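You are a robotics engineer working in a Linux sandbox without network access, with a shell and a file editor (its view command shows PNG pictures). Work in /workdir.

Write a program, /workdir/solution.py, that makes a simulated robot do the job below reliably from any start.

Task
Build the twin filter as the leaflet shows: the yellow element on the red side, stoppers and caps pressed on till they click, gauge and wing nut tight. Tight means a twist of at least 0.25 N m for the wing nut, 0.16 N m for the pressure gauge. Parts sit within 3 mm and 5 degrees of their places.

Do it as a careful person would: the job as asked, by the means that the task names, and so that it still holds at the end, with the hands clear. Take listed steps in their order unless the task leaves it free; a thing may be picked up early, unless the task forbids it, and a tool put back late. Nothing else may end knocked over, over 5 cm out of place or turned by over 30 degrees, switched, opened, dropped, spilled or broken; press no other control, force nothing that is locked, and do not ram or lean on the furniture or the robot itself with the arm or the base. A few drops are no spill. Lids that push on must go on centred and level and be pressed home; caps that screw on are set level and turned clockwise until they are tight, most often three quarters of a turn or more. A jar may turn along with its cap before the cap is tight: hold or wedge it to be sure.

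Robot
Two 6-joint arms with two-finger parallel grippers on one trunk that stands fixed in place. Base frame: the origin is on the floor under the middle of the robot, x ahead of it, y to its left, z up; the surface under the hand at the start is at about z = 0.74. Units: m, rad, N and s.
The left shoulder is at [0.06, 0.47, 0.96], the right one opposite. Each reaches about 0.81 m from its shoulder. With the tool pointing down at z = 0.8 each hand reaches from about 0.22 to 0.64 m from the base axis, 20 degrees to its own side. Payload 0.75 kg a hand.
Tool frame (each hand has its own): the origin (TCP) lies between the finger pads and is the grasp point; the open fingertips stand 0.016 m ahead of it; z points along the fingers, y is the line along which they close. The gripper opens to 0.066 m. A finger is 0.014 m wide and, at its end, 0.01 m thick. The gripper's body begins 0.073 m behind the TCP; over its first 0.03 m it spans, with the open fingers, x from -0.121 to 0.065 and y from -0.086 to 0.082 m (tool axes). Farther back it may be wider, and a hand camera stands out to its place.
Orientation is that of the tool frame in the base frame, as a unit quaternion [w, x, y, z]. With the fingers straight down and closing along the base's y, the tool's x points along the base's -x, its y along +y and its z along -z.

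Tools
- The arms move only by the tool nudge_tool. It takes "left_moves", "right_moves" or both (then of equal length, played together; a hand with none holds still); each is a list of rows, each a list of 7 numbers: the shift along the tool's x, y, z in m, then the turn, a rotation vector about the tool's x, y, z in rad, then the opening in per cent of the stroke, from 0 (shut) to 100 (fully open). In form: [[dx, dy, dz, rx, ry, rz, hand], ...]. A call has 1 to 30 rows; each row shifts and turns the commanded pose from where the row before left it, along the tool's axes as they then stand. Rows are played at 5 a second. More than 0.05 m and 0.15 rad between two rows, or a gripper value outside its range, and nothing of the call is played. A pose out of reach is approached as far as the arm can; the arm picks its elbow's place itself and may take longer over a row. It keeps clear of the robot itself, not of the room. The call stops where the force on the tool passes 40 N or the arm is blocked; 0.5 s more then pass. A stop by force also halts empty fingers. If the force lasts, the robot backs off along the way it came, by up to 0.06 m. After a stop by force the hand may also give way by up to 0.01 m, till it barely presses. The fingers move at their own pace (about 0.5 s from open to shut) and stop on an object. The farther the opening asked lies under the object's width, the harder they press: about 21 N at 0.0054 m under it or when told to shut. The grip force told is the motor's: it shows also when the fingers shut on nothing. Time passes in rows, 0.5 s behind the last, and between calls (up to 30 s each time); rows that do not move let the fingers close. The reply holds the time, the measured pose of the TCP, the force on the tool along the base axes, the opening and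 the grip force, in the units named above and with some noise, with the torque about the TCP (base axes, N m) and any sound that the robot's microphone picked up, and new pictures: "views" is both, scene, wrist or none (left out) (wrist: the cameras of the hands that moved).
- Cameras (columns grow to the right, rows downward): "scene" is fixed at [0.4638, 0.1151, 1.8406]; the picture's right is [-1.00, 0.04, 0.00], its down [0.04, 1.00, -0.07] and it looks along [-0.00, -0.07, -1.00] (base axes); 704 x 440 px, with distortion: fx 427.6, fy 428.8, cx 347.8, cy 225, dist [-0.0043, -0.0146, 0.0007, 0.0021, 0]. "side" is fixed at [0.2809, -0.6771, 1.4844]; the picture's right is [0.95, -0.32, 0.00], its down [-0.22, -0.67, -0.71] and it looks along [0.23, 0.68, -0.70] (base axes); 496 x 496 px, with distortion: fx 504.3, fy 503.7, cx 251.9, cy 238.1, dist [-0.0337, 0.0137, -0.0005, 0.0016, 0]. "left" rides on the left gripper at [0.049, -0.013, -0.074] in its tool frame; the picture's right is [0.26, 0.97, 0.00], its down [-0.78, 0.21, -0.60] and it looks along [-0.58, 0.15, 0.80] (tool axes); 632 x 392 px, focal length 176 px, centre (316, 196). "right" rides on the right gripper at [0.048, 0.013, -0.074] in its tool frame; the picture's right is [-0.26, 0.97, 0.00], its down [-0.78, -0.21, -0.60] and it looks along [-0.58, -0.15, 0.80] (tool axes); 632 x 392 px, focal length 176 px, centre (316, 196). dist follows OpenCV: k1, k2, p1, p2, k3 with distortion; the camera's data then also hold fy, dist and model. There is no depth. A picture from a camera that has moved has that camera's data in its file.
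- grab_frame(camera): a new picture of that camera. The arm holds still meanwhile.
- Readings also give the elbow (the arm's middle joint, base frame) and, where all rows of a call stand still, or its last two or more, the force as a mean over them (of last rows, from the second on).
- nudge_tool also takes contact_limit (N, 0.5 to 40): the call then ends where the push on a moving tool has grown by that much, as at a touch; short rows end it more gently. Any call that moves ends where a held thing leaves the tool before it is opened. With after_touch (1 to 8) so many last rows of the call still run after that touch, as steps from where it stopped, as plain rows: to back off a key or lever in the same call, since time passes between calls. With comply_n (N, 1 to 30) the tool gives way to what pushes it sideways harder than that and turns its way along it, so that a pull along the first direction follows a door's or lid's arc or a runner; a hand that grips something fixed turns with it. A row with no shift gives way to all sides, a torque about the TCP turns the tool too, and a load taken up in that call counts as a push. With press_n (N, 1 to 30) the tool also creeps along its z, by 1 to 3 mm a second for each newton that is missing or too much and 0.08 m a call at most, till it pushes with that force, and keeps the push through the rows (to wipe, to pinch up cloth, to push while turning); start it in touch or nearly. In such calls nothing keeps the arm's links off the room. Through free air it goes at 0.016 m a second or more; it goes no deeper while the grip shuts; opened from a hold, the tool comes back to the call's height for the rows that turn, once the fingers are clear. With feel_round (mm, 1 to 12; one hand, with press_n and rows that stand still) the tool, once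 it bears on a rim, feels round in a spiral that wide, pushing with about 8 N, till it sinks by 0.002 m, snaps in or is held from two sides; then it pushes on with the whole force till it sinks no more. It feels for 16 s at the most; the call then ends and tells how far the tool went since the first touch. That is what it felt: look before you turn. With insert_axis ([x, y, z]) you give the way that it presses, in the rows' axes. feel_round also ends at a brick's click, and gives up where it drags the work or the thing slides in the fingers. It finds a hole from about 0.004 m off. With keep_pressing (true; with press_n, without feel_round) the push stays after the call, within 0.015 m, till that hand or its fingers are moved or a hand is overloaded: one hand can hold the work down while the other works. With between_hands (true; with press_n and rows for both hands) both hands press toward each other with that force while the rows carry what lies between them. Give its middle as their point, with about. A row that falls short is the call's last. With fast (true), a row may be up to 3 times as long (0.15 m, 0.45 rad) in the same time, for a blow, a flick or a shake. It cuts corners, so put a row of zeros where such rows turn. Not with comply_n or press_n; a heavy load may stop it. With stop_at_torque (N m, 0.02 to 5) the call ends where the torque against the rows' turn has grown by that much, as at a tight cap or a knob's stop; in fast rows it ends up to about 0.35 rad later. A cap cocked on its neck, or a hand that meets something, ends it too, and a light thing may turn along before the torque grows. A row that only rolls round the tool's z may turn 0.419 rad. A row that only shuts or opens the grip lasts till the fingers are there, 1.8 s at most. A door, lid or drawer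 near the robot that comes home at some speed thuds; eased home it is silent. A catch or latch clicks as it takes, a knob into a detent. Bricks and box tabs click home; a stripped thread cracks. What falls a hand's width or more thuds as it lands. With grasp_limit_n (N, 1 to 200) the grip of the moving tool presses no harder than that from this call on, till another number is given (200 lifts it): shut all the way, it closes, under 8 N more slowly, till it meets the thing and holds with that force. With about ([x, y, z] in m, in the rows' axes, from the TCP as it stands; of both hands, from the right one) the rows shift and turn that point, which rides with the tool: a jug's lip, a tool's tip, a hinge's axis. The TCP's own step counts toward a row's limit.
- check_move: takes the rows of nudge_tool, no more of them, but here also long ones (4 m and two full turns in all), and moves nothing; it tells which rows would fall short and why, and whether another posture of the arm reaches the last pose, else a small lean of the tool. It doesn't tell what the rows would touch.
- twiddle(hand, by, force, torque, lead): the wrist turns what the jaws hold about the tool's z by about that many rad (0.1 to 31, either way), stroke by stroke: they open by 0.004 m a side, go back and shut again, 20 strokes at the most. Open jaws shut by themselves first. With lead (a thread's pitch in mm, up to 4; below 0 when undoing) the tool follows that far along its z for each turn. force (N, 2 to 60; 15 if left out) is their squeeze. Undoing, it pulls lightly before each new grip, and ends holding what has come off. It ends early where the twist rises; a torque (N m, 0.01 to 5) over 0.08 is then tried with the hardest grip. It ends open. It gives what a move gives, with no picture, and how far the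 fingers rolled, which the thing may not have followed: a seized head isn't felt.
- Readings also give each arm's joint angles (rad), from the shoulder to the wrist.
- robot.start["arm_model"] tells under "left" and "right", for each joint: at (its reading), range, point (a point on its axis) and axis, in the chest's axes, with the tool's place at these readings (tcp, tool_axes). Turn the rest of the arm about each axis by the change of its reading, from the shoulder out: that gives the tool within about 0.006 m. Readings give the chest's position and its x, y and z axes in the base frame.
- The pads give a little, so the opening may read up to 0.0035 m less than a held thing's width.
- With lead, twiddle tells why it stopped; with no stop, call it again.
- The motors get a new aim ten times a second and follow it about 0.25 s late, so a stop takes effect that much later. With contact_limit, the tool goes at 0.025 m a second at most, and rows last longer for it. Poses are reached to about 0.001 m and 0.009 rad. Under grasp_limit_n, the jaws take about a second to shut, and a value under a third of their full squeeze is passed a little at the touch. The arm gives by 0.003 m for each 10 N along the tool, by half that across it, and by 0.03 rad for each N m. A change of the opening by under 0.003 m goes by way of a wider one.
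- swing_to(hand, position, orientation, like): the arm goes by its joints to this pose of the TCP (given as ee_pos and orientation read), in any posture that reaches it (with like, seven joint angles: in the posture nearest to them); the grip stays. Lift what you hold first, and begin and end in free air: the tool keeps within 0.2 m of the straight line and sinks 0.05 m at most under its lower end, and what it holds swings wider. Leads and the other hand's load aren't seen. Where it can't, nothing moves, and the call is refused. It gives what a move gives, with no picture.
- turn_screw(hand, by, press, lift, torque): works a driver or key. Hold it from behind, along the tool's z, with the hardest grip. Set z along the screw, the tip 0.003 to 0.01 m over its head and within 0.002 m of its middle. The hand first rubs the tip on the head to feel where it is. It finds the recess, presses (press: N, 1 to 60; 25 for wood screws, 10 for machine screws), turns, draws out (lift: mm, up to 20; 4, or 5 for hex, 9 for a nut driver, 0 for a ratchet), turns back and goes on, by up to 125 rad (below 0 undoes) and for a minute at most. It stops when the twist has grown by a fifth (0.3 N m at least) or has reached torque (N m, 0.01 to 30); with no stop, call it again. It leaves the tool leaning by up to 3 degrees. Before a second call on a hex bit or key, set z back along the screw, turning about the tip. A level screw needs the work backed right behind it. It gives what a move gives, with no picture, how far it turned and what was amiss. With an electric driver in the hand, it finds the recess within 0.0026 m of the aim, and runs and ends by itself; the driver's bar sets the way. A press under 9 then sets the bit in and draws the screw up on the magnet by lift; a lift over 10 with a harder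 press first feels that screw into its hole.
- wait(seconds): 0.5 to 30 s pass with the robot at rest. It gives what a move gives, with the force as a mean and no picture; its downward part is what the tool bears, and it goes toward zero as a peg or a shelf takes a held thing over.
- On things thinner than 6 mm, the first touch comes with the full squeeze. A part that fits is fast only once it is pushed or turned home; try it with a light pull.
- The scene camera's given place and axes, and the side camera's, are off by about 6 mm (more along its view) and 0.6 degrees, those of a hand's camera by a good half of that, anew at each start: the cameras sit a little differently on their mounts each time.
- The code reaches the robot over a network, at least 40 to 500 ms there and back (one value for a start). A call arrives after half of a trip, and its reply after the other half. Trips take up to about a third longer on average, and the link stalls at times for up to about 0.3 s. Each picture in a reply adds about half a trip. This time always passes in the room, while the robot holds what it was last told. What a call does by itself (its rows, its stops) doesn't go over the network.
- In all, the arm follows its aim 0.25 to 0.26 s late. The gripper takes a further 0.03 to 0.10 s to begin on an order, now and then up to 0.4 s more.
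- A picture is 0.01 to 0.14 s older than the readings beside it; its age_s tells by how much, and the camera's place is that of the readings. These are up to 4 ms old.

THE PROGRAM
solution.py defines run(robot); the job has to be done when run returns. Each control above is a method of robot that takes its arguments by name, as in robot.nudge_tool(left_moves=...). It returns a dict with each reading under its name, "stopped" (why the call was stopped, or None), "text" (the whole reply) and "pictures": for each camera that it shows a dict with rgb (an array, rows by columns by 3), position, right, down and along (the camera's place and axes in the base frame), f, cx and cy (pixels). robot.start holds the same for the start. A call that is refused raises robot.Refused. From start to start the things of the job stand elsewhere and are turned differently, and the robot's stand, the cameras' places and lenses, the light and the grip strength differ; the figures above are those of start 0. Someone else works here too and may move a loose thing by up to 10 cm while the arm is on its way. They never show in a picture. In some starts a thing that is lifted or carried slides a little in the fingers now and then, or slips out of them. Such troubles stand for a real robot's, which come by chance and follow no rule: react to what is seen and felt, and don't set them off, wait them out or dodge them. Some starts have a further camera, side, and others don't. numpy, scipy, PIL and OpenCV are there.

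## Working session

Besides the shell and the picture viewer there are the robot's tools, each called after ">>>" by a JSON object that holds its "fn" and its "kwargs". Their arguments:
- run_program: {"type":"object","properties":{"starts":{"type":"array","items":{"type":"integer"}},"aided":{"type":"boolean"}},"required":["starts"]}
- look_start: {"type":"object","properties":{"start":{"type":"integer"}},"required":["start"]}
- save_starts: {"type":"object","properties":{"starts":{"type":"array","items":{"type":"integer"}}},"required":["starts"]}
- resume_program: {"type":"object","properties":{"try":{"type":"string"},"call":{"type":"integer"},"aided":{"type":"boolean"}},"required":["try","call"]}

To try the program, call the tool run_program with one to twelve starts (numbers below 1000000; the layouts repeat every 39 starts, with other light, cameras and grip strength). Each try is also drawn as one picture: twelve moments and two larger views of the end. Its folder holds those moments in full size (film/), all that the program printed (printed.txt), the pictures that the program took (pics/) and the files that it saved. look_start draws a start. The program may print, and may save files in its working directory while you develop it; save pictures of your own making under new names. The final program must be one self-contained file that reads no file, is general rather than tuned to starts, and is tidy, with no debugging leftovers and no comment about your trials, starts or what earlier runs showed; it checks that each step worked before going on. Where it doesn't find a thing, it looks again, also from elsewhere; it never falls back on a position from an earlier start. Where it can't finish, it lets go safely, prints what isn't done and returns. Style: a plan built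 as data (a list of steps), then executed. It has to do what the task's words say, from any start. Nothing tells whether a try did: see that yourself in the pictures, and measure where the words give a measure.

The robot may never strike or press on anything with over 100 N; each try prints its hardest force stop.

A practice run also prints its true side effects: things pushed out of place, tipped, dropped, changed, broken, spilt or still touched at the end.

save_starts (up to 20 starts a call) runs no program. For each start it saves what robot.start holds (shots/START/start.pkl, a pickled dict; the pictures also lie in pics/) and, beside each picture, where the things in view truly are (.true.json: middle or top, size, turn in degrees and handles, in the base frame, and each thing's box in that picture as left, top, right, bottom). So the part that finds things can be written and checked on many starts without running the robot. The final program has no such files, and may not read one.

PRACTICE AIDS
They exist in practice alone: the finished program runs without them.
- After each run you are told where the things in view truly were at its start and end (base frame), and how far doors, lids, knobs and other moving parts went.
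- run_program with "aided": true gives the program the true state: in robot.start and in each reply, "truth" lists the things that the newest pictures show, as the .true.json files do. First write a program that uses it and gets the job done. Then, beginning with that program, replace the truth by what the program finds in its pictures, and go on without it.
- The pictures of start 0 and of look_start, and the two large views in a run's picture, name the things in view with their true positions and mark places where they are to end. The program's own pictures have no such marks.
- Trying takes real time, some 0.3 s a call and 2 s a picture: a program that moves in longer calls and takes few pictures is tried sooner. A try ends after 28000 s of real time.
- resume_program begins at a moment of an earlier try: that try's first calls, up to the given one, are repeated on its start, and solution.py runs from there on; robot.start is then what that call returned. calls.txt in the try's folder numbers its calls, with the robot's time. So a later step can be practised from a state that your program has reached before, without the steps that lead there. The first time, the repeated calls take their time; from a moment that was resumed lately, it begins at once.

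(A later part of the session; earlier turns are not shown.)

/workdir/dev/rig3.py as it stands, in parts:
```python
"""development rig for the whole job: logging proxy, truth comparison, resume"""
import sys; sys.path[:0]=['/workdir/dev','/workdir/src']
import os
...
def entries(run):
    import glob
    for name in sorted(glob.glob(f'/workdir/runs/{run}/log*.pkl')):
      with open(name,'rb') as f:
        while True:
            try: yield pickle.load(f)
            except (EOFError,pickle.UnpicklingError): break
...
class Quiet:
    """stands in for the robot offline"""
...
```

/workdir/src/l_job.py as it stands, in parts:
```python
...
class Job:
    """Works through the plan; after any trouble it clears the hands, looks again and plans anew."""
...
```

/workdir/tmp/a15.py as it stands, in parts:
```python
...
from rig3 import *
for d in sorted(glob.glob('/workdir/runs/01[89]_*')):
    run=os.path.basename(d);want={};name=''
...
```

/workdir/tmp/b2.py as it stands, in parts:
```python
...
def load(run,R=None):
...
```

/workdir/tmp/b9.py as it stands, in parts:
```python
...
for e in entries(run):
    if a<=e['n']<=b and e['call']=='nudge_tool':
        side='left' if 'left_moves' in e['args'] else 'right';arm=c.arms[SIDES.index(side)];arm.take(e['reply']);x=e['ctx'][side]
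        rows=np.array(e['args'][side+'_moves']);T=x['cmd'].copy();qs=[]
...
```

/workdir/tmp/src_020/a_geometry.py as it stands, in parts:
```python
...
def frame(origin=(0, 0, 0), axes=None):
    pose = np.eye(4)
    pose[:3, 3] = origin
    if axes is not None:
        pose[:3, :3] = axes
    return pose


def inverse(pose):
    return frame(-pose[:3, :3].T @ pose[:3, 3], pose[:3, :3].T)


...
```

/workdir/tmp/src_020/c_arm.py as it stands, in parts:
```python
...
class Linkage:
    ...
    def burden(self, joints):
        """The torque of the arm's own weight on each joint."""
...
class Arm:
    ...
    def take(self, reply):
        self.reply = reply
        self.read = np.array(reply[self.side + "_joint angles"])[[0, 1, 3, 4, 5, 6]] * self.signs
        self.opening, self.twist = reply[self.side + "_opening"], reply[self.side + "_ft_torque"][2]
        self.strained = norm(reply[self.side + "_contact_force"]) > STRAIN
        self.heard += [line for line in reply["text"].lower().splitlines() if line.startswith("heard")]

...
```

View /workdir/tmp/a.png

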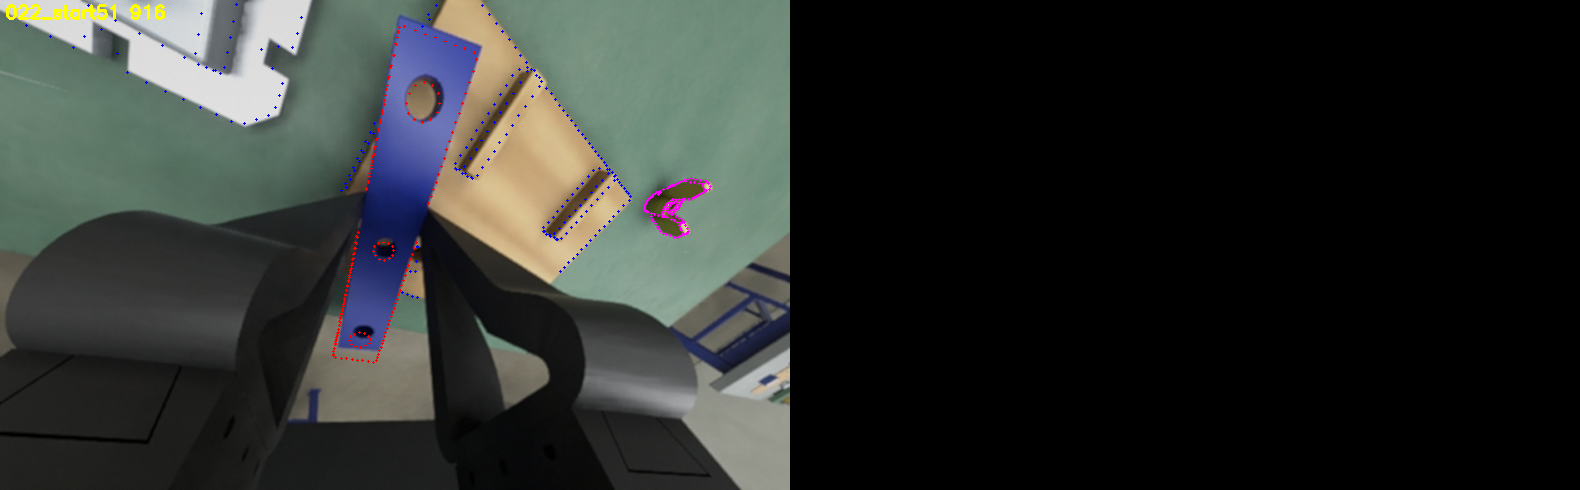

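View /workdir/tmp/c.png

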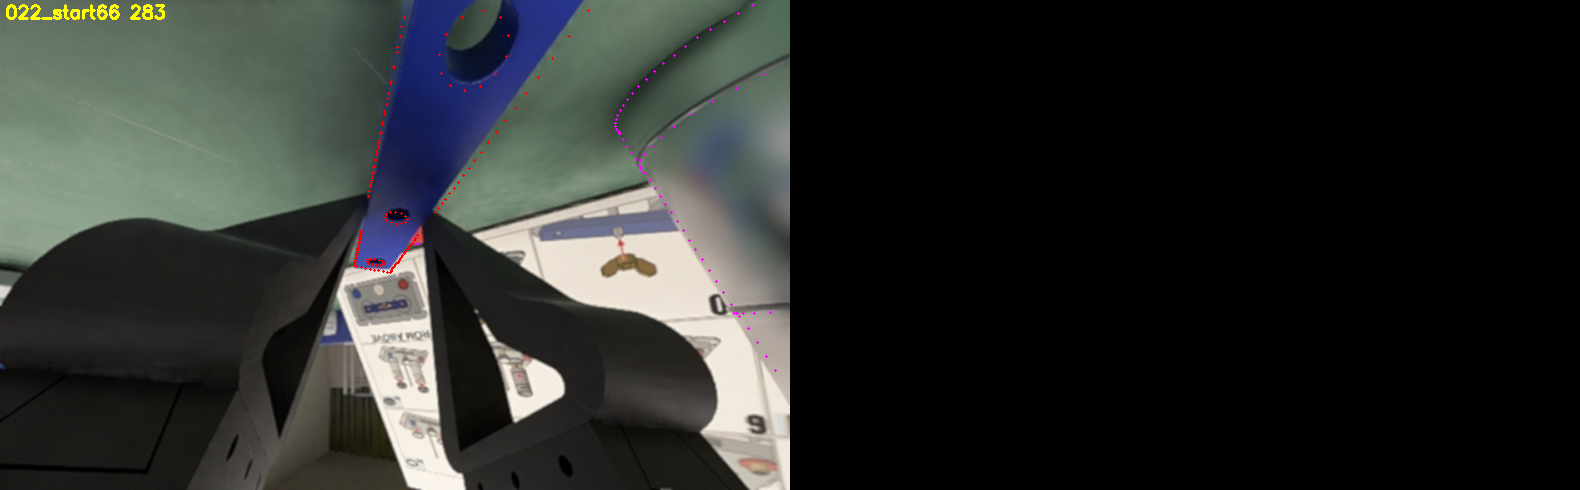

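```bash
cd /workdir/dev; cat > ../tmp/c1.py <<'E'
import sys,glob,os; sys.path[:0]=['/workdir/dev']
from rig3 import *
out=[]
for d in sorted(glob.glob('/workdir/runs/01[89]_*')+glob.glob('/workdir/runs/02[1-9]_*')):
    run=os.path.basename(d)
    if not glob.glob(d+'/log*.pkl'): continue
    job=None
    for e in entries(run):
        if job is None: job=Job(Quiet(e['reply']));continue
        if e['call']!='nudge_tool': continue
        side='left' if 'left_moves' in e['args'] else 'right';arm=job.cell.arms[SIDES.index(side)];x=e['ctx'][side]
        rows=np.array(e['args'][side+'_moves']);T=x['cmd'].copy();Ts=[T]
        for r in rows: Ts.append(Ts[-1]@frame(r[:3],rot(r[3:6])))
        qs=arm.nominal.inverse(np.array(Ts));q0=x['read'];arm.take(e['reply'])
        if q0[1]-qs[1:,1].min()>.03:
            B=np.array([arm.nominal.burden(q)[1] for q in [q0,*qs[1::2]]])
            out.append((run,e['n'],side,q0,qs,arm.read,B,e['reply']['stopped'],x['part'] is not None,e['reply']['t']))
pickle.dump(out,open('/workdir/tmp/lifts.pkl','wb'));print(len(out))
E
time python ../tmp/c1.py; cat > ../tmp/c2.py <<'E'
import pickle,numpy as np
L=pickle.load(open('/workdir/tmp/lifts.pkl','rb'))
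rows=[]
for run,n,side,q0,qs,q1,B,stop,held,t in L:
    lag=q1[1]-qs[-1,1];bad=(stop and 'left the tool' not in stop) or (not stop and lag>.045)
    rows.append((run,n,side,abs(B[0]),np.abs(B).max(),lag,bool(bad),held,q0[1]-qs[1:,1].min(),q0[1]-q1[1],len(qs),(stop or '')[25:60]))
for lo,hi in ((0,7),(7,8),(8,8.5),(8.5,9),(9,9.25),(9.25,9.5),(9.5,9.75),(9.75,10),(10,10.25),(10.25,10.5),(10.5,11),(11,13)):
    R=[r for r in rows if lo<=r[3]<hi];print(lo,hi,len(R),sum(r[6] for r in R),'lag %.3f'%np.median([r[5] for r in R if r[8]<.15] or [0]))
for r in rows:
    if r[6]: print(r[0],r[1],r[2],'B %.2f %.2f lag %.3f'%r[3:6],'held'*r[7],'asked %.2f went %.2f rows %d'%r[8:11],r[11])
E
python ../tmp/c2.py
```

```text
16950
0 7 1109 4 lag 0.011
7 8 460 6 lag 0.034
8 8.5 383 22 lag 0.035
8.5 9 444 31 lag 0.036
9 9.25 195 11 lag 0.038
9.25 9.5 258 19 lag 0.037
9.5 9.75 271 42 lag 0.038
9.75 10 338 95 lag 0.042
10 10.25 502 105 lag 0.042
10.25 10.5 564 129 lag 0.042
10.5 11 1278 509 lag 0.045
11 13 9458 4830 lag 0.047
018_start107 7 left B 12.77 12.77 lag 0.047  asked 0.29 went 0.24 rows 31 
018_start107 8 left B 11.65 11.65 lag 0.058  asked 0.08 went 0.02 rows 18 
018_start107 9 left B 11.44 11.44 lag 0.051  asked 0.05 went 0.00 rows 2 
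018_start107 26 right B 11.93 11.93 lag 0.050  asked 0.30 went 0.25 rows 25 
018_start107 27 right B 9.93 9.93 lag 0.050  asked 0.05 went 0.00 rows 2 
018_start107 38 right B 10.60 10.60 lag 0.048  asked 0.24 went 0.19 rows 12 
018_start107 39 right B 9.62 9.62 lag 0.047  asked 0.05 went 0.00 rows 2 
018_start107 55 right B 11.05 11.05 lag 0.049  asked 0.05 went 0.00 rows 2 
018_start107 71 right B 11.49 11.49 lag 0.055 held asked 0.10 went 0.05 rows 7 
018_start107 72 right B 11.41 11.41 lag 0.056 held asked 0.06 went 0.00 rows 2 
018_start107 73 right B 11.41 11.41 lag 0.052 held asked 0.23 went 0.18 rows 31 
018_start107 78 right B 11.45 11.45 lag 0.047 held asked 0.05 went 0.00 rows 4 
018_start107 79 right B 11.45 11.45 lag 0.047 held asked 0.05 went 0.00 rows 2 
018_start107 80 right B 11.45 11.45 lag 0.046 held asked 0.05 went 0.00 rows 4 
018_start107 81 right B 11.45 11.45 lag 0.046 held asked 0.05 went 0.00 rows 2 
018_start107 86 right B 11.47 11.47 lag 0.051 held asked 0.05 went 0.00 rows 4 
018_start107 87 right B 11.47 11.47 lag 0.050 held asked 0.05 went 0.00 rows 2 
018_start107 101 right B 11.14 11.14 lag 0.053  asked 0.06 went 0.01 rows 4 
018_start107 112 right B 13.20 13.20 lag 0.050  asked 0.41 went 0.36 rows 31 
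018_start107 170 right B 13.14 13.14 lag 0.050  asked 0.40 went 0.35 rows 31 
018_start107 192 right B 11.08 11.08 lag 0.054  asked 0.06 went 0.00 rows 4 
018_start107 193 right B 11.06 11.06 lag 0.050  asked 0.05 went 0.00 rows 4 
018_start107 265 right B 13.11 13.11 lag 0.047  asked 0.53 went 0.48 rows 20 
018_start107 266 right B 11.06 11.06 lag 0.045  asked 0.05 went 0.00 rows 2 
018_start107 267 right B 11.05 11.05 lag 0.049  asked 0.05 went 0.00 rows 4 
018_start107 268 right B 11.05 11.05 lag 0.045  asked 0.05 went 0.00 rows 4 
018_start107 283 right B 13.15 13.15 lag 0.046  asked 0.40 went 0.35 rows 31 
018_start107 304 right B 13.26 13.26 lag 0.049  asked 0.49 went 0.44 rows 20 
018_start107 305 right B 11.29 11.29 lag 0.047  asked 0.05 went 0.00 rows 2 
018_start107 306 right B 11.28 11.28 lag 0.046  asked 0.05 went 0.00 rows 4 
018_start107 315 right B 11.45 11.45 lag 0.049  asked 0.06 went 0.02 rows 4 
018_start107 316 right B 11.39 11.39 lag 0.047  asked 0.05 went 0.00 rows 2 
018_start107 325 right B 11.57 11.57 lag 0.047  asked 0.10 went 0.05 rows 7 
018_start107 333 right B 13.10 13.10 lag 0.055  asked 0.06 went 0.01 rows 4 
018_start107 342 right B 13.11 13.11 lag 0.057 held asked 0.09 went 0.03 rows 8 
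018_start107 343 right B 13.06 13.06 lag 0.055 held asked 0.06 went 0.00 rows 2 
018_start107 344 right B 13.06 13.06 lag 0.050 held asked 0.36 went 0.31 rows 23 
018_start107 345 right B 11.08 11.08 lag 0.048 held asked 0.05 went 0.00 rows 2 
018_start107 353 right B 11.20 11.20 lag 0.049  asked 0.11 went 0.06 rows 8 
018_start107 360 right B 13.54 13.54 lag 0.060  asked 0.06 went 0.00 rows 4 
018_start107 361 right B 13.50 13.50 lag 0.060  asked 0.06 went 0.00 rows 4 
018_start107 362 right B 13.46 13.47 lag 0.059  asked 0.06 went 0.00 rows 4 
018_start107 368 right B 13.49 13.52 lag 0.054 held asked 0.12 went 0.06 rows 7 
018_start107 369 right B 13.41 13.42 lag 0.054 held asked 0.05 went 0.00 rows 2 
018_start107 388 right B 12.71 12.71 lag 0.052 held asked 0.05 went 0.00 rows 4 
018_start107 389 right B 12.70 12.70 lag 0.050 held asked 0.05 went 0.00 rows 2 
018_start107 390 right B 12.70 12.70 lag 0.053 held asked 0.06 went 0.01 rows 4 
018_start107 391 right B 12.64 12.64 lag 0.051 held asked 0.05 went 0.00 rows 2 
018_start107 402 right B 12.65 12.65 lag 0.045  asked 0.11 went 0.06 rows 7 
018_start107 412 right B 12.62 12.62 lag 0.054  asked 0.06 went 0.01 rows 4 
018_start107 419 right B 12.67 12.67 lag 0.061 held asked 0.11 went 0.05 rows 7 
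018_start107 420 right B 12.60 12.60 lag 0.061 held asked 0.06 went 0.00 rows 2 
018_start107 427 right B 10.79 10.79 lag 0.048 held asked 0.05 went 0.01 rows 4 
018_start107 428 right B 10.78 10.78 lag 0.048 held asked 0.05 went 0.00 rows 2 
018_start107 434 right B 10.85 10.85 lag 0.047 held asked 0.05 went 0.00 rows 4 
018_start107 437 right B 10.87 10.87 lag 0.046 held asked 0.05 went 0.00 rows 4 
018_start107 443 right B 10.87 10.87 lag 0.051  asked 0.10 went 0.05 rows 7 
018_start107 539 left B 13.65 13.65 lag 0.064 held asked 0.07 went 0.01 rows 4 
018_start107 540 left B 13.63 13.63 lag 0.062 held asked 0.06 went 0.00 rows 2 
018_start107 541 left B 13.63 13.63 lag 0.067 held asked 0.07 went 0.00 rows 4 
018_start107 542 left B 13.63 13.63 lag 0.063 held asked 0.07 went 0.00 rows 2 
018_start107 543 left B 13.63 13.63 lag 0.063 held asked 0.07 went 0.00 rows 4 
018_start107 544 left B 13.62 13.62 lag 0.064 held asked 0.06 went 0.00 rows 2 
018_start107 545 left B 13.61 13.61 lag 0.055 held asked 0.07 went 0.02 rows 4 
018_start107 546 left B 13.58 13.58 lag 0.052 held asked 0.05 went 0.00 rows 2 
018_start107 551 left B 13.62 13.62 lag 0.049 held asked 0.06 went 0.01 rows 4 
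018_start107 557 left B 13.60 13.60 lag 0.057 held asked 0.06 went 0.01 rows 4 
018_start107 558 left B 13.59 13.59 lag 0.057 held asked 0.06 went 0.00 rows 2 
018_start107 562 left B 13.64 13.64 lag 0.050 held asked 0.06 went 0.01 rows 10 
018_start107 587 left B 12.66 12.66 lag 0.053 held asked 0.10 went 0.05 rows 8 
018_start107 588 left B 12.59 12.59 lag 0.053 held asked 0.05 went 0.00 rows 2 
018_start107 589 left B 12.60 12.60 lag 0.051 held asked 0.40 went 0.35 rows 17 
018_start107 590 left B 10.39 10.39 lag 0.048 held asked 0.05 went 0.00 rows 2 
018_start107 593 left B 10.43 10.43 lag 0.046 held asked 0.05 went 0.01 rows 4 
018_start107 594 left B 10.39 10.39 lag 0.046 held asked 0.05 went 0.00 rows 2 
018_start107 629 left B 11.45 11.45 lag 0.055 held asked 0.10 went 0.05 rows 8 
018_start107 630 left B 11.41 11.41 lag 0.055 held asked 0.05 went 0.00 rows 2 
018_start107 634 left B 13.06 13.06 lag 0.056 held asked 0.10 went 0.04 rows 4 
018_start107 635 left B 12.91 12.91 lag 0.054 held asked 0.06 went 0.00 rows 2 
018_start107 648 left B 13.06 13.06 lag 0.057 held asked 0.06 went 0.00 rows 4 
018_start107 651 left B 13.08 13.08 lag 0.046 held asked 0.06 went 0.01 rows 4 
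018_start107 654 left B 13.04 13.04 lag 0.059  asked 0.08 went 0.02 rows 8 
018_start107 655 left B 13.03 13.03 lag 0.057  asked 0.06 went 0.00 rows 2 
018_start107 663 left B 12.65 12.65 lag 0.047  asked 0.06 went 0.01 rows 4 
018_start107 665 left B 12.61 12.61 lag 0.051  asked 0.05 went 0.00 rows 4 
018_start107 666 left B 12.62 12.62 lag 0.048  asked 0.05 went 0.00 rows 4 
018_start107 667 left B 12.61 12.61 lag 0.046  asked 0.05 went 0.00 rows 3 
018_start107 668 left B 12.60 12.61 lag 0.055 held asked 0.09 went 0.03 rows 7 
018_start107 669 left B 12.60 12.60 lag 0.055 held asked 0.05 went 0.00 rows 2 
018_start107 679 left B 11.83 11.83 lag 0.050 held asked 0.05 went 0.00 rows 4 
018_start107 680 left B 11.83 11.83 lag 0.046 held asked 0.05 went 0.00 rows 4 
018_start107 684 left B 11.81 11.81 lag 0.053  asked 0.06 went 0.01 rows 7 
018_start107 692 right B 10.88 10.88 lag 0.054  asked 0.06 went 0.00 rows 4 
018_start107 697 right B 10.94 10.94 lag 0.049 held asked 0.10 went 0.05 rows 7 
018_start107 698 right B 10.81 10.81 lag 0.049 held asked 0.05 went 0.00 rows 2 
018_start107 705 right B 12.43 12.43 lag 0.057 held asked 0.07 went 0.02 rows 4 
018_start107 706 right B 12.35 12.35 lag 0.057 held asked 0.06 went 0.00 rows 2 
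018_start107 711 right B 12.45 12.45 lag 0.048 held asked 0.07 went 0.02 rows 4 
018_start107 712 right B 12.33 12.33 lag 0.046 held asked 0.05 went 0.00 rows 2 
018_start107 729 left B 12.99 12.99 lag 0.052  asked 0.06 went 0.01 rows 4 
018_start107 736 left B 13.04 13.04 lag 0.050 held asked 0.09 went 0.04 rows 8 
018_start107 737 left B 12.96 12.96 lag 0.050 held asked 0.05 went 0.00 rows 2 
018_start107 742 left B 10.15 10.15 lag 0.053 held asked 0.05 went 0.00 rows 4 
018_start107 743 left B 10.17 10.17 lag 0.053 held asked 0.05 went 0.00 rows 2 
018_start107 744 left B 10.17 10.17 lag 0.051 held asked 0.05 went 0.00 rows 4 
018_start107 745 left B 10.15 10.15 lag 0.051 held asked 0.05 went 0.00 rows 2 
018_start107 746 left B 10.14 10.14 lag 0.050 held asked 0.05 went 0.00 rows 4 
018_start107 747 left B 10.10 10.10 lag 0.048 held asked 0.05 went 0.00 rows 4 
018_start107 750 left B 10.14 10.14 lag 0.052 held asked 0.05 went 0.00 rows 4 
018_start107 751 left B 10.14 10.14 lag 0.048 held asked 0.05 went 0.00 rows 4 
018_start107 786 right B 11.90 11.90 lag 0.056 held asked 0.09 went 0.03 rows 8 
018_start107 787 right B 11.88 11.88 lag 0.056 held asked 0.06 went 0.00 rows 2 
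018_start107 790 right B 11.75 11.75 lag 0.054 held asked 0.08 went 0.03 rows 4 
018_start107 791 right B 11.61 11.61 lag 0.054 held asked 0.05 went 0.00 rows 2 
018_start107 801 right B 11.65 11.65 lag 0.058 held asked 0.06 went 0.00 rows 4 
018_start107 802 right B 11.65 11.65 lag 0.056 held asked 0.06 went 0.00 rows 4 
018_start107 803 right B 11.64 11.64 lag 0.056 held asked 0.06 went 0.00 rows 4 
018_start107 804 right B 11.64 11.64 lag 0.054 held asked 0.06 went 0.00 rows 2 
018_start107 807 right B 11.73 11.73 lag 0.055 held asked 0.06 went 0.00 rows 4 
018_start107 808 right B 11.71 11.71 lag 0.055 held asked 0.06 went 0.00 rows 2 
018_start107 821 right B 11.74 11.74 lag 0.051  asked 0.09 went 0.04 rows 9 
018_start107 822 right B 11.65 11.65 lag 0.049  asked 0.05 went 0.00 rows 2 
018_start107 834 right B 10.87 10.87 lag 0.052 held asked 0.12 went 0.07 rows 8 
018_start107 835 right B 10.73 10.73 lag 0.052 held asked 0.05 went 0.00 rows 2 
018_start107 838 right B 12.54 12.54 lag 0.046 held asked 0.05 went 0.01 rows 4 
018_start107 839 right B 12.50 12.50 lag 0.046 held asked 0.05 went 0.00 rows 2 
018_start107 844 right B 12.55 12.55 lag 0.045 held asked 0.05 went 0.01 rows 4 
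018_start107 845 right B 12.50 12.50 lag 0.045 held asked 0.05 went 0.00 rows 2 
018_start107 848 right B 12.57 12.57 lag 0.049 held asked 0.05 went 0.00 rows 4 
018_start107 849 right B 12.54 12.54 lag 0.049 held asked 0.05 went 0.00 rows 2 
018_start107 851 right B 12.57 12.57 lag 0.049 held asked 0.05 went 0.00 rows 4 
018_start107 853 right B 12.60 12.60 lag 0.055 held asked 0.06 went 0.00 rows 4 
018_start107 854 right B 12.60 12.60 lag 0.050 held asked 0.05 went 0.00 rows 4 
018_start107 871 right B 12.11 12.14 lag 0.056 held asked 0.11 went 0.06 rows 8 
018_start107 872 right B 12.04 12.04 lag 0.056 held asked 0.06 went 0.00 rows 2 
018_start107 877 right B 11.65 11.65 lag 0.048 held asked 0.05 went 0.00 rows 4 
018_start107 878 right B 11.63 11.63 lag 0.047 held asked 0.05 went 0.00 rows 2 
018_start107 907 right B 12.03 12.03 lag 0.062 held asked 0.07 went 0.01 rows 4 
018_start107 908 right B 11.99 11.99 lag 0.062 held asked 0.06 went 0.00 rows 2 
018_start107 931 right B 12.02 12.02 lag 0.048  asked 0.07 went 0.02 rows 7 
018_start107 932 right B 11.95 11.95 lag 0.046  asked 0.05 went 0.00 rows 2 
018_start107 955 left B 13.05 13.05 lag 0.049  asked 0.47 went 0.42 rows 17 
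018_start107 956 left B 9.85 9.85 lag 0.049  asked 0.05 went 0.00 rows 2 
018_start40 48 left B 11.58 11.58 lag 0.047  asked 0.30 went 0.25 rows 24 
018_start40 49 left B 9.73 9.73 lag 0.047  asked 0.05 went 0.00 rows 2 
018_start40 71 left B 13.16 13.16 lag 0.062 held asked 0.11 went 0.05 rows 7 
018_start40 72 left B 13.09 13.09 lag 0.061 held asked 0.06 went 0.00 rows 2 
018_start40 95 left B 10.43 10.43 lag 0.052  asked 0.06 went 0.01 rows 4 
018_start40 109 left B 10.31 10.31 lag 0.052  asked 0.05 went 0.00 rows 4 
018_start40 122 left B 10.28 10.28 lag 0.045  asked 0.05 went 0.01 rows 4 
018_start40 164 left B 10.30 10.30 lag 0.049  asked 0.06 went 0.01 rows 4 
018_start40 228 left B 10.24 10.24 lag 0.049  asked 0.05 went 0.01 rows 4 
018_start40 250 left B 10.25 10.25 lag 0.047  asked 0.05 went 0.01 rows 4 
018_start40 273 left B 9.60 9.60 lag 0.048  asked 0.11 went 0.06 rows 7 
018_start40 283 left B 11.09 11.09 lag 0.050  asked 0.05 went 0.00 rows 4 
018_start40 287 left B 11.08 11.08 lag 0.051 held asked 0.11 went 0.06 rows 7 
018_start40 288 left B 10.99 10.99 lag 0.052 held asked 0.05 went 0.00 rows 2 
018_start40 321 right B 13.50 13.50 lag 0.051  asked 0.05 went 0.00 rows 4 
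018_start40 322 right B 13.48 13.48 lag 0.049  asked 0.05 went 0.00 rows 4 
018_start40 323 right B 13.48 13.48 lag 0.049  asked 0.05 went 0.00 rows 3 
018_start40 324 right B 13.48 13.48 lag 0.047 held asked 0.10 went 0.05 rows 7 
018_start40 325 right B 13.40 13.40 lag 0.047 held asked 0.05 went 0.00 rows 2 
018_start40 348 right B 12.06 12.06 lag 0.051  asked 0.09 went 0.04 rows 7 
018_start40 360 left B 12.20 12.20 lag 0.050 held asked 0.09 went 0.04 rows 7 
018_start40 361 left B 12.14 12.14 lag 0.050 held asked 0.05 went 0.00 rows 2 
018_start40 410 left B 11.35 11.35 lag 0.052 held asked 0.06 went 0.00 rows 4 
018_start40 411 left B 11.32 11.32 lag 0.052 held asked 0.05 went 0.00 rows 2 
018_start40 412 left B 11.32 11.32 lag 0.049 held asked 0.05 went 0.00 rows 4 
018_start40 413 left B 11.31 11.31 lag 0.047 held asked 0.05 went 0.00 rows 2 
018_start40 426 left B 11.38 11.38 lag 0.052 held asked 0.05 went 0.00 rows 4 
018_start40 427 left B 11.40 11.40 lag 0.052 held asked 0.05 went 0.00 rows 2 
018_start40 428 left B 11.40 11.40 lag 0.050 held asked 0.05 went 0.00 rows 4 
018_start40 429 left B 11.38 11.38 lag 0.050 held asked 0.05 went 0.00 rows 2 
018_start40 440 left B 11.42 11.42 lag 0.052  asked 0.08 went 0.03 rows 6 
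018_start40 441 left B 11.38 11.38 lag 0.050  asked 0.05 went 0.00 rows 2 
018_start40 494 left B 10.73 10.73 lag 0.049 held asked 0.05 went 0.00 rows 4 
018_start40 495 left B 10.72 10.72 lag 0.047 held asked 0.05 went 0.00 rows 2 
018_start40 496 left B 10.71 10.71 lag 0.049 held asked 0.05 went 0.00 rows 4 
018_start40 497 left B 10.71 10.71 lag 0.047 held asked 0.05 went 0.00 rows 2 
018_start40 512 left B 10.78 10.78 lag 0.047  asked 0.09 went 0.04 rows 8 
018_start40 513 left B 10.68 10.68 lag 0.047  asked 0.05 went 0.00 rows 2 
018_start40 535 left B 8.77 8.77 lag 0.048 held asked 0.06 went 0.01 rows 4 
018_start40 536 left B 8.73 8.73 lag 0.047 held asked 0.05 went 0.00 rows 2 
018_start40 563 left B 10.82 10.82 lag 0.049 held asked 0.05 went 0.00 rows 4 
018_start40 564 left B 10.81 10.81 lag 0.049 held asked 0.05 went 0.00 rows 2 
018_start40 565 left B 10.80 10.80 lag 0.049 held asked 0.05 went 0.00 rows 4 
018_start40 566 left B 10.78 10.78 lag 0.049 held asked 0.05 went 0.00 rows 2 
< truncated lines 201-6668 >
... 0.051 held asked 0.05 went 0.00 rows 4 
022_start67 523 left B 13.07 13.07 lag 0.051 held asked 0.05 went 0.00 rows 4 
022_start67 530 left B 13.11 13.11 lag 0.054  asked 0.07 went 0.01 rows 8 
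022_start67 531 left B 13.10 13.10 lag 0.054  asked 0.05 went 0.00 rows 2 
022_start67 543 right B 12.01 12.01 lag 0.050 held asked 0.09 went 0.04 rows 8 
022_start67 544 right B 11.96 11.96 lag 0.051 held asked 0.05 went 0.00 rows 2 
022_start67 574 left B 10.11 10.11 lag 0.048 held asked 0.10 went 0.05 rows 7 
022_start67 575 left B 9.99 9.99 lag 0.048 held asked 0.05 went 0.00 rows 2 
022_start67 581 left B 12.83 12.83 lag 0.054 held asked 0.05 went 0.00 rows 4 
022_start67 582 left B 12.83 12.83 lag 0.051 held asked 0.05 went 0.00 rows 4 
022_start67 583 left B 12.83 12.83 lag 0.049 held asked 0.05 went 0.00 rows 4 
022_start67 610 left B 13.64 13.64 lag 0.054 held asked 0.06 went 0.01 rows 4 
022_start67 611 left B 13.62 13.62 lag 0.050 held asked 0.05 went 0.00 rows 2 
022_start67 612 left B 13.62 13.62 lag 0.052 held asked 0.06 went 0.01 rows 4 
022_start67 613 left B 13.59 13.59 lag 0.052 held asked 0.05 went 0.00 rows 2 
022_start67 622 left B 13.57 13.57 lag 0.051  asked 0.06 went 0.01 rows 7 
022_start67 631 left B 10.71 10.71 lag 0.048  asked 0.05 went 0.00 rows 4 
022_start67 632 left B 10.70 10.70 lag 0.046  asked 0.05 went 0.00 rows 4 
022_start67 637 left B 10.80 10.80 lag 0.051 held asked 0.10 went 0.05 rows 8 
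022_start67 638 left B 10.68 10.68 lag 0.051 held asked 0.05 went 0.00 rows 2 
022_start67 643 left B 12.34 12.34 lag 0.053 held asked 0.06 went 0.01 rows 4 
022_start67 644 left B 12.32 12.32 lag 0.054 held asked 0.05 went 0.00 rows 4 
022_start67 645 left B 12.33 12.33 lag 0.054 held asked 0.06 went 0.00 rows 4 
022_start67 646 left B 12.32 12.32 lag 0.053 held asked 0.06 went 0.00 rows 4 
022_start67 647 left B 12.32 12.32 lag 0.052 held asked 0.05 went 0.00 rows 4 
022_start67 648 left B 12.31 12.31 lag 0.052 held asked 0.05 went 0.00 rows 4 
022_start67 649 left B 12.31 12.31 lag 0.053 held asked 0.05 went 0.00 rows 4 
022_start67 650 left B 12.31 12.31 lag 0.051 held asked 0.05 went 0.00 rows 4 
022_start67 655 left B 12.35 12.35 lag 0.055 held asked 0.05 went 0.00 rows 4 
022_start67 656 left B 12.34 12.34 lag 0.054 held asked 0.05 went 0.00 rows 2 
022_start67 657 left B 12.34 12.34 lag 0.060 held asked 0.06 went 0.00 rows 4 
022_start67 658 left B 12.34 12.34 lag 0.059 held asked 0.06 went 0.00 rows 2 
022_start67 659 left B 12.34 12.34 lag 0.061 held asked 0.06 went 0.00 rows 4 
022_start67 660 left B 12.33 12.33 lag 0.062 held asked 0.06 went 0.00 rows 4 
022_start67 661 left B 12.34 12.34 lag 0.062 held asked 0.06 went 0.00 rows 4 
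022_start67 662 left B 12.33 12.33 lag 0.060 held asked 0.06 went 0.00 rows 4 
022_start67 663 left B 12.32 12.32 lag 0.057 held asked 0.06 went 0.00 rows 4 
022_start67 664 left B 12.31 12.31 lag 0.057 held asked 0.06 went 0.00 rows 4 
022_start67 665 left B 12.30 12.30 lag 0.055 held asked 0.06 went 0.00 rows 4 
022_start67 666 left B 12.30 12.30 lag 0.054 held asked 0.06 went 0.00 rows 4 
022_start67 667 left B 12.29 12.29 lag 0.054 held asked 0.05 went 0.00 rows 2 
022_start67 670 left B 12.37 12.37 lag 0.056 held asked 0.07 went 0.01 rows 4 
022_start67 671 left B 12.31 12.31 lag 0.055 held asked 0.06 went 0.00 rows 2 
022_start67 680 left B 12.34 12.34 lag 0.046  asked 0.08 went 0.04 rows 8 
022_start67 700 right B 11.92 11.92 lag 0.046 held asked 0.05 went 0.00 rows 4 
022_start67 701 right B 11.93 11.93 lag 0.048 held asked 0.05 went 0.00 rows 4 
022_start67 702 right B 11.94 11.94 lag 0.048 held asked 0.05 went 0.00 rows 4 
022_start67 703 right B 11.93 11.93 lag 0.050 held asked 0.05 went 0.00 rows 4 
022_start67 704 right B 11.94 11.94 lag 0.050 held asked 0.05 went 0.00 rows 4 
022_start67 705 right B 11.94 11.94 lag 0.052 held asked 0.05 went 0.00 rows 4 
022_start67 706 right B 11.94 11.94 lag 0.053 held asked 0.05 went 0.00 rows 4 
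022_start67 707 right B 11.94 11.94 lag 0.052 held asked 0.05 went 0.00 rows 4 
022_start67 708 right B 11.94 11.94 lag 0.052 held asked 0.05 went 0.00 rows 2 
022_start67 711 right B 11.96 11.96 lag 0.045 held asked 0.06 went 0.02 rows 4 
022_start67 712 right B 11.86 11.86 lag 0.045 held asked 0.05 went 0.00 rows 2 
022_start67 713 right B 11.86 11.86 lag 0.045 held asked 0.05 went 0.00 rows 4 
022_start67 714 right B 11.84 11.84 lag 0.045 held asked 0.05 went 0.00 rows 2 
022_start67 719 right B 11.88 11.88 lag 0.046 held asked 0.05 went 0.00 rows 4 
022_start67 720 right B 11.88 11.88 lag 0.046 held asked 0.05 went 0.00 rows 2 
022_start67 744 right B 11.67 11.71 lag 0.047 held asked 0.10 went 0.06 rows 8 
022_start67 745 right B 11.58 11.58 lag 0.047 held asked 0.05 went 0.00 rows 2 
022_start67 750 right B 12.65 12.65 lag 0.053 held asked 0.05 went 0.00 rows 4 
022_start67 751 right B 12.65 12.65 lag 0.050 held asked 0.05 went 0.00 rows 4 
022_start67 752 right B 12.65 12.65 lag 0.048 held asked 0.05 went 0.00 rows 4 
022_start67 753 right B 12.65 12.65 lag 0.053 held asked 0.05 went 0.00 rows 4 
022_start67 754 right B 12.65 12.65 lag 0.052 held asked 0.05 went 0.00 rows 2 
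022_start67 755 right B 12.65 12.65 lag 0.052 held asked 0.05 went 0.00 rows 4 
022_start67 756 right B 12.65 12.65 lag 0.050 held asked 0.05 went 0.00 rows 2 
022_start67 757 right B 12.64 12.64 lag 0.052 held asked 0.05 went 0.00 rows 4 
022_start67 758 right B 12.64 12.64 lag 0.052 held asked 0.05 went 0.00 rows 2 
022_start67 759 right B 12.64 12.64 lag 0.050 held asked 0.05 went 0.00 rows 4 
022_start67 760 right B 12.62 12.62 lag 0.050 held asked 0.05 went 0.00 rows 2 
022_start67 762 right B 12.64 12.64 lag 0.050 held asked 0.05 went 0.00 rows 4 
022_start67 763 right B 12.63 12.63 lag 0.047 held asked 0.05 went 0.00 rows 4 
022_start67 768 right B 12.64 12.64 lag 0.049  asked 0.06 went 0.01 rows 7 
022_start67 769 right B 12.63 12.63 lag 0.049  asked 0.05 went 0.00 rows 2 
022_start67 788 right B 12.07 12.07 lag 0.057 held asked 0.06 went 0.00 rows 4 
022_start67 789 right B 12.05 12.05 lag 0.049 held asked 0.06 went 0.01 rows 4 
022_start67 795 right B 12.01 12.01 lag 0.051  asked 0.07 went 0.01 rows 8 
022_start67 796 right B 11.99 11.99 lag 0.050  asked 0.05 went 0.00 rows 2 
022_start67 809 right B 11.99 11.99 lag 0.060 held asked 0.09 went 0.03 rows 7 
022_start67 810 right B 11.93 11.93 lag 0.059 held asked 0.06 went 0.00 rows 2 
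022_start67 813 right B 12.51 12.51 lag 0.061 held asked 0.08 went 0.02 rows 4 
022_start67 814 right B 12.45 12.45 lag 0.061 held asked 0.06 went 0.00 rows 2 
022_start67 815 right B 12.45 12.45 lag 0.059 held asked 0.06 went 0.00 rows 4 
022_start67 816 right B 12.45 12.45 lag 0.059 held asked 0.06 went 0.00 rows 2 
022_start67 817 right B 12.45 12.45 lag 0.063 held asked 0.06 went 0.00 rows 4 
022_start67 818 right B 12.44 12.44 lag 0.063 held asked 0.06 went 0.00 rows 2 
022_start67 819 right B 12.43 12.43 lag 0.058 held asked 0.06 went 0.00 rows 4 
022_start67 821 right B 12.51 12.51 lag 0.071 held asked 0.08 went 0.01 rows 4 
022_start67 822 right B 12.47 12.47 lag 0.071 held asked 0.07 went 0.00 rows 4 
022_start67 823 right B 12.48 12.48 lag 0.069 held asked 0.07 went 0.00 rows 2 
022_start67 824 right B 12.47 12.47 lag 0.067 held asked 0.07 went 0.00 rows 4 
022_start67 825 right B 12.47 12.47 lag 0.067 held asked 0.07 went 0.00 rows 2 
022_start67 826 right B 12.47 12.47 lag 0.065 held asked 0.07 went 0.00 rows 4 
022_start67 827 right B 12.45 12.45 lag 0.065 held asked 0.06 went 0.00 rows 2 
022_start67 828 right B 12.45 12.45 lag 0.064 held asked 0.06 went 0.00 rows 4 
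022_start67 829 right B 12.46 12.46 lag 0.063 held asked 0.06 went 0.00 rows 2 
022_start67 830 right B 12.45 12.45 lag 0.064 held asked 0.06 went 0.00 rows 4 
022_start67 831 right B 12.45 12.45 lag 0.064 held asked 0.06 went 0.00 rows 2 
022_start67 832 right B 12.45 12.45 lag 0.063 held asked 0.07 went 0.00 rows 4 
022_start67 833 right B 12.44 12.44 lag 0.063 held asked 0.06 went 0.00 rows 2 
022_start67 834 right B 12.44 12.44 lag 0.061 held asked 0.06 went 0.00 rows 4 
022_start67 836 right B 12.48 12.48 lag 0.072 held asked 0.07 went 0.00 rows 4 
022_start67 837 right B 12.48 12.48 lag 0.066 held asked 0.07 went 0.01 rows 4 
022_start67 838 right B 12.46 12.46 lag 0.055 held asked 0.06 went 0.01 rows 4 
022_start67 859 right B 12.60 12.60 lag 0.063 held asked 0.07 went 0.01 rows 4 
022_start67 860 right B 12.58 12.58 lag 0.061 held asked 0.06 went 0.00 rows 2 
022_start67 863 right B 12.60 12.60 lag 0.064 held asked 0.06 went 0.00 rows 4 
022_start67 864 right B 12.60 12.60 lag 0.064 held asked 0.07 went 0.00 rows 4 
022_start67 865 right B 12.59 12.59 lag 0.057 held asked 0.07 went 0.01 rows 4 
022_start67 868 right B 12.61 12.61 lag 0.051 held asked 0.07 went 0.02 rows 4 
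022_start67 869 right B 12.55 12.55 lag 0.051 held asked 0.05 went 0.00 rows 2 
022_start67 873 right B 12.62 12.62 lag 0.055 held asked 0.07 went 0.01 rows 4 
022_start67 878 right B 12.65 12.65 lag 0.058 held asked 0.11 went 0.05 rows 7 
022_start67 879 right B 12.46 12.46 lag 0.058 held asked 0.06 went 0.00 rows 2 
022_start67 911 right B 12.24 12.24 lag 0.059  asked 0.06 went 0.00 rows 4 
022_start67 912 right B 12.24 12.24 lag 0.057  asked 0.06 went 0.00 rows 4 
022_start67 913 right B 12.23 12.23 lag 0.055  asked 0.06 went 0.00 rows 4 
022_start67 914 right B 12.22 12.22 lag 0.054  asked 0.06 went 0.00 rows 4 
022_start67 915 right B 12.22 12.22 lag 0.054  asked 0.05 went 0.00 rows 3 
022_start67 922 right B 12.80 12.80 lag 0.050  asked 0.42 went 0.37 rows 20 
022_start67 923 right B 11.44 11.44 lag 0.050  asked 0.05 went 0.00 rows 2 
022_start67 936 right B 12.25 12.25 lag 0.052  asked 0.07 went 0.01 rows 4 
022_start67 946 right B 12.75 12.75 lag 0.053  asked 0.41 went 0.35 rows 20 
022_start67 947 right B 11.44 11.44 lag 0.053  asked 0.05 went 0.00 rows 2 
022_start67 948 right B 11.44 11.44 lag 0.053  asked 0.05 went 0.00 rows 4 
022_start67 962 right B 12.22 12.22 lag 0.057  asked 0.06 went 0.00 rows 4 
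022_start67 963 right B 12.22 12.22 lag 0.053  asked 0.06 went 0.00 rows 4 
022_start67 964 right B 12.20 12.20 lag 0.053  asked 0.05 went 0.00 rows 3 
022_start67 971 right B 12.80 12.80 lag 0.052  asked 0.42 went 0.37 rows 20 
022_start67 972 right B 11.44 11.44 lag 0.052  asked 0.05 went 0.00 rows 2 
022_start67 973 right B 11.44 11.44 lag 0.051  asked 0.05 went 0.00 rows 4 
022_start67 986 right B 12.22 12.22 lag 0.059  asked 0.06 went 0.00 rows 4 
022_start67 987 right B 12.21 12.21 lag 0.056  asked 0.06 went 0.00 rows 4 
022_start67 988 right B 12.20 12.20 lag 0.054  asked 0.06 went 0.00 rows 4 
022_start67 989 right B 12.19 12.19 lag 0.053  asked 0.05 went 0.00 rows 3 
022_start67 996 right B 12.78 12.78 lag 0.053  asked 0.41 went 0.36 rows 20 
022_start67 997 right B 11.43 11.43 lag 0.053  asked 0.05 went 0.00 rows 2 
022_start67 998 right B 11.43 11.43 lag 0.049  asked 0.05 went 0.00 rows 4 
022_start67 1011 right B 12.21 12.21 lag 0.052  asked 0.06 went 0.01 rows 4 
022_start67 1013 right B 12.22 12.22 lag 0.055  asked 0.06 went 0.01 rows 4 
022_start67 1014 right B 12.19 12.19 lag 0.054  asked 0.06 went 0.00 rows 4 
022_start67 1015 right B 12.18 12.18 lag 0.054  asked 0.05 went 0.00 rows 3 
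022_start67 1022 right B 12.80 12.80 lag 0.049  asked 0.43 went 0.38 rows 20 
022_start67 1023 right B 11.39 11.39 lag 0.049  asked 0.05 went 0.00 rows 2 
022_start67 1025 right B 11.45 11.45 lag 0.053  asked 0.06 went 0.00 rows 4 
022_start67 1026 right B 11.44 11.44 lag 0.048  asked 0.05 went 0.01 rows 4 
022_start67 1027 right B 11.41 11.41 lag 0.048  asked 0.05 went 0.00 rows 3 
022_start67 1037 right B 12.21 12.21 lag 0.054  asked 0.05 went 0.00 rows 4 
022_start67 1038 right B 12.20 12.20 lag 0.054  asked 0.05 went 0.00 rows 4 
022_start67 1039 right B 12.21 12.21 lag 0.054  asked 0.05 went 0.00 rows 4 
022_start67 1040 right B 12.21 12.21 lag 0.050  asked 0.05 went 0.00 rows 4 
022_start67 1041 right B 12.19 12.19 lag 0.050  asked 0.05 went 0.00 rows 3 
022_start67 1051 right B 11.44 11.44 lag 0.047  asked 0.05 went 0.00 rows 4 
022_start67 1052 right B 11.43 11.43 lag 0.047  asked 0.05 went 0.00 rows 4 
022_start67 1053 right B 11.43 11.43 lag 0.047  asked 0.05 went 0.00 rows 3 
022_start67 1063 right B 12.23 12.23 lag 0.056  asked 0.06 went 0.01 rows 4 
022_start67 1064 right B 12.21 12.21 lag 0.052  asked 0.06 went 0.00 rows 4 
022_start67 1065 right B 12.19 12.19 lag 0.049  asked 0.05 went 0.00 rows 4 
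022_start67 1066 right B 12.17 12.17 lag 0.049  asked 0.05 went 0.00 rows 3 
022_start67 1071 right B 12.89 12.89 lag 0.060  asked 0.06 went 0.00 rows 4 
022_start67 1072 right B 12.87 12.87 lag 0.060  asked 0.06 went 0.00 rows 3 
022_start67 1073 right B 12.87 12.87 lag 0.053  asked 0.46 went 0.41 rows 20 
022_start67 1074 right B 11.44 11.44 lag 0.051  asked 0.05 went 0.00 rows 2 
022_start67 1075 right B 11.43 11.43 lag 0.050  asked 0.05 went 0.00 rows 4 
022_start67 1094 right B 12.22 12.22 lag 0.059  asked 0.06 went 0.00 rows 4 
022_start67 1095 right B 12.21 12.21 lag 0.057  asked 0.06 went 0.00 rows 4 
022_start67 1096 right B 12.21 12.21 lag 0.057  asked 0.06 went 0.00 rows 4 
022_start67 1097 right B 12.21 12.21 lag 0.055  asked 0.06 went 0.00 rows 4 
022_start67 1098 right B 12.19 12.19 lag 0.055  asked 0.05 went 0.00 rows 3 
022_start67 1111 right B 12.78 12.78 lag 0.050  asked 0.42 went 0.37 rows 20 
022_start67 1112 right B 11.42 11.42 lag 0.050  asked 0.05 went 0.00 rows 2 
022_start67 1113 right B 11.42 11.42 lag 0.048  asked 0.05 went 0.00 rows 4 
022_start67 1132 right B 12.21 12.21 lag 0.059  asked 0.07 went 0.01 rows 4 
022_start67 1133 right B 12.18 12.18 lag 0.059  asked 0.06 went 0.00 rows 4 
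022_start67 1134 right B 12.19 12.19 lag 0.056  asked 0.06 went 0.00 rows 4 
022_start67 1135 right B 12.17 12.17 lag 0.052  asked 0.06 went 0.00 rows 4 
022_start67 1136 right B 12.15 12.15 lag 0.052  asked 0.05 went 0.00 rows 3 
022_start67 1149 right B 12.81 12.81 lag 0.048  asked 0.44 went 0.39 rows 20 
022_start67 1150 right B 11.36 11.36 lag 0.046  asked 0.05 went 0.00 rows 2 
022_start67 1170 right B 12.19 12.19 lag 0.052  asked 0.06 went 0.01 rows 4 
022_start67 1188 right B 12.82 12.82 lag 0.050  asked 0.43 went 0.38 rows 20 
022_start67 1189 right B 11.39 11.39 lag 0.050  asked 0.05 went 0.00 rows 2 
022_start67 1190 right B 11.39 11.39 lag 0.048  asked 0.05 went 0.00 rows 4 
022_start67 1209 right B 12.19 12.19 lag 0.056  asked 0.06 went 0.00 rows 4 
022_start67 1210 right B 12.17 12.17 lag 0.052  asked 0.06 went 0.00 rows 4 
022_start67 1227 right B 12.78 12.78 lag 0.048  asked 0.42 went 0.37 rows 20 
022_start67 1228 right B 11.37 11.37 lag 0.046  asked 0.05 went 0.00 rows 2 
022_start67 1247 right B 12.39 12.39 lag 0.050  asked 0.07 went 0.02 rows 4 
022_start67 1251 right B 12.33 12.33 lag 0.047 held asked 0.07 went 0.02 rows 6 
real	1m46.024s
user	1m36.571s
sys	0m6.209s
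```

```bash
cd /workdir; ls; wc -l src/*.py; ls tmp | head -80; head -30 solution.py
```

```text
dev
pics
runs
shots
solution.py
src
start0
tmp
   100 src/a_geometry.py
   114 src/b_shapes.py
   278 src/c_arm.py
   264 src/d_fitting.py
   208 src/e_parts.py
   310 src/ee_finding.py
   127 src/f_space.py
    62 src/g_calibration.py
   117 src/h_grasps.py
   321 src/i_cell.py
   438 src/j_handling.py
   198 src/k_planning.py
   185 src/l_job.py
  2722 total
a.png
a1.py
a10.py
a11.py
a12.py
a13.py
a14.py
a15.py
a16.py
a17.py
a18.py
a19.py
a2.py
a20.py
a3.py
a4.py
a5.py
a6.py
a7.py
a8.py
a9.py
arms8.pkl
b.png
b1.py
b2.py
b3.py
b4.py
b5.py
b6.py
b7.py
b8.py
b9.py
base0.py
base1.pkl
base1.py
base2.pkl
base2.py
brd.py
brd2.py
built.py
c.png
c1.py
c2.py
c_nut.png
c_tube.png
cal1.py
cal2.py
cal3.py
close.py
col.py
col2.py
colours.pkl
crop.py
dbg.py
det.py
det2.py
det3.py
e1.py
e2.py
e3.py
e4.py
e5.py
e6.py
edge.pkl
fake.py
fallback_020.py
feas.py
feas.txt
feas2.py
fing.py
fing2.py
fing3.py
fix0.pkl
fix1.pkl
fix10.pkl
fix11.pkl
fix12.pkl
fix13.pkl
fix14.pkl
fix15.pkl
import sys; sys.path[:0]=['/workdir/dev','/workdir/src']
import rig3
def run(robot): rig3.main(robot)
```

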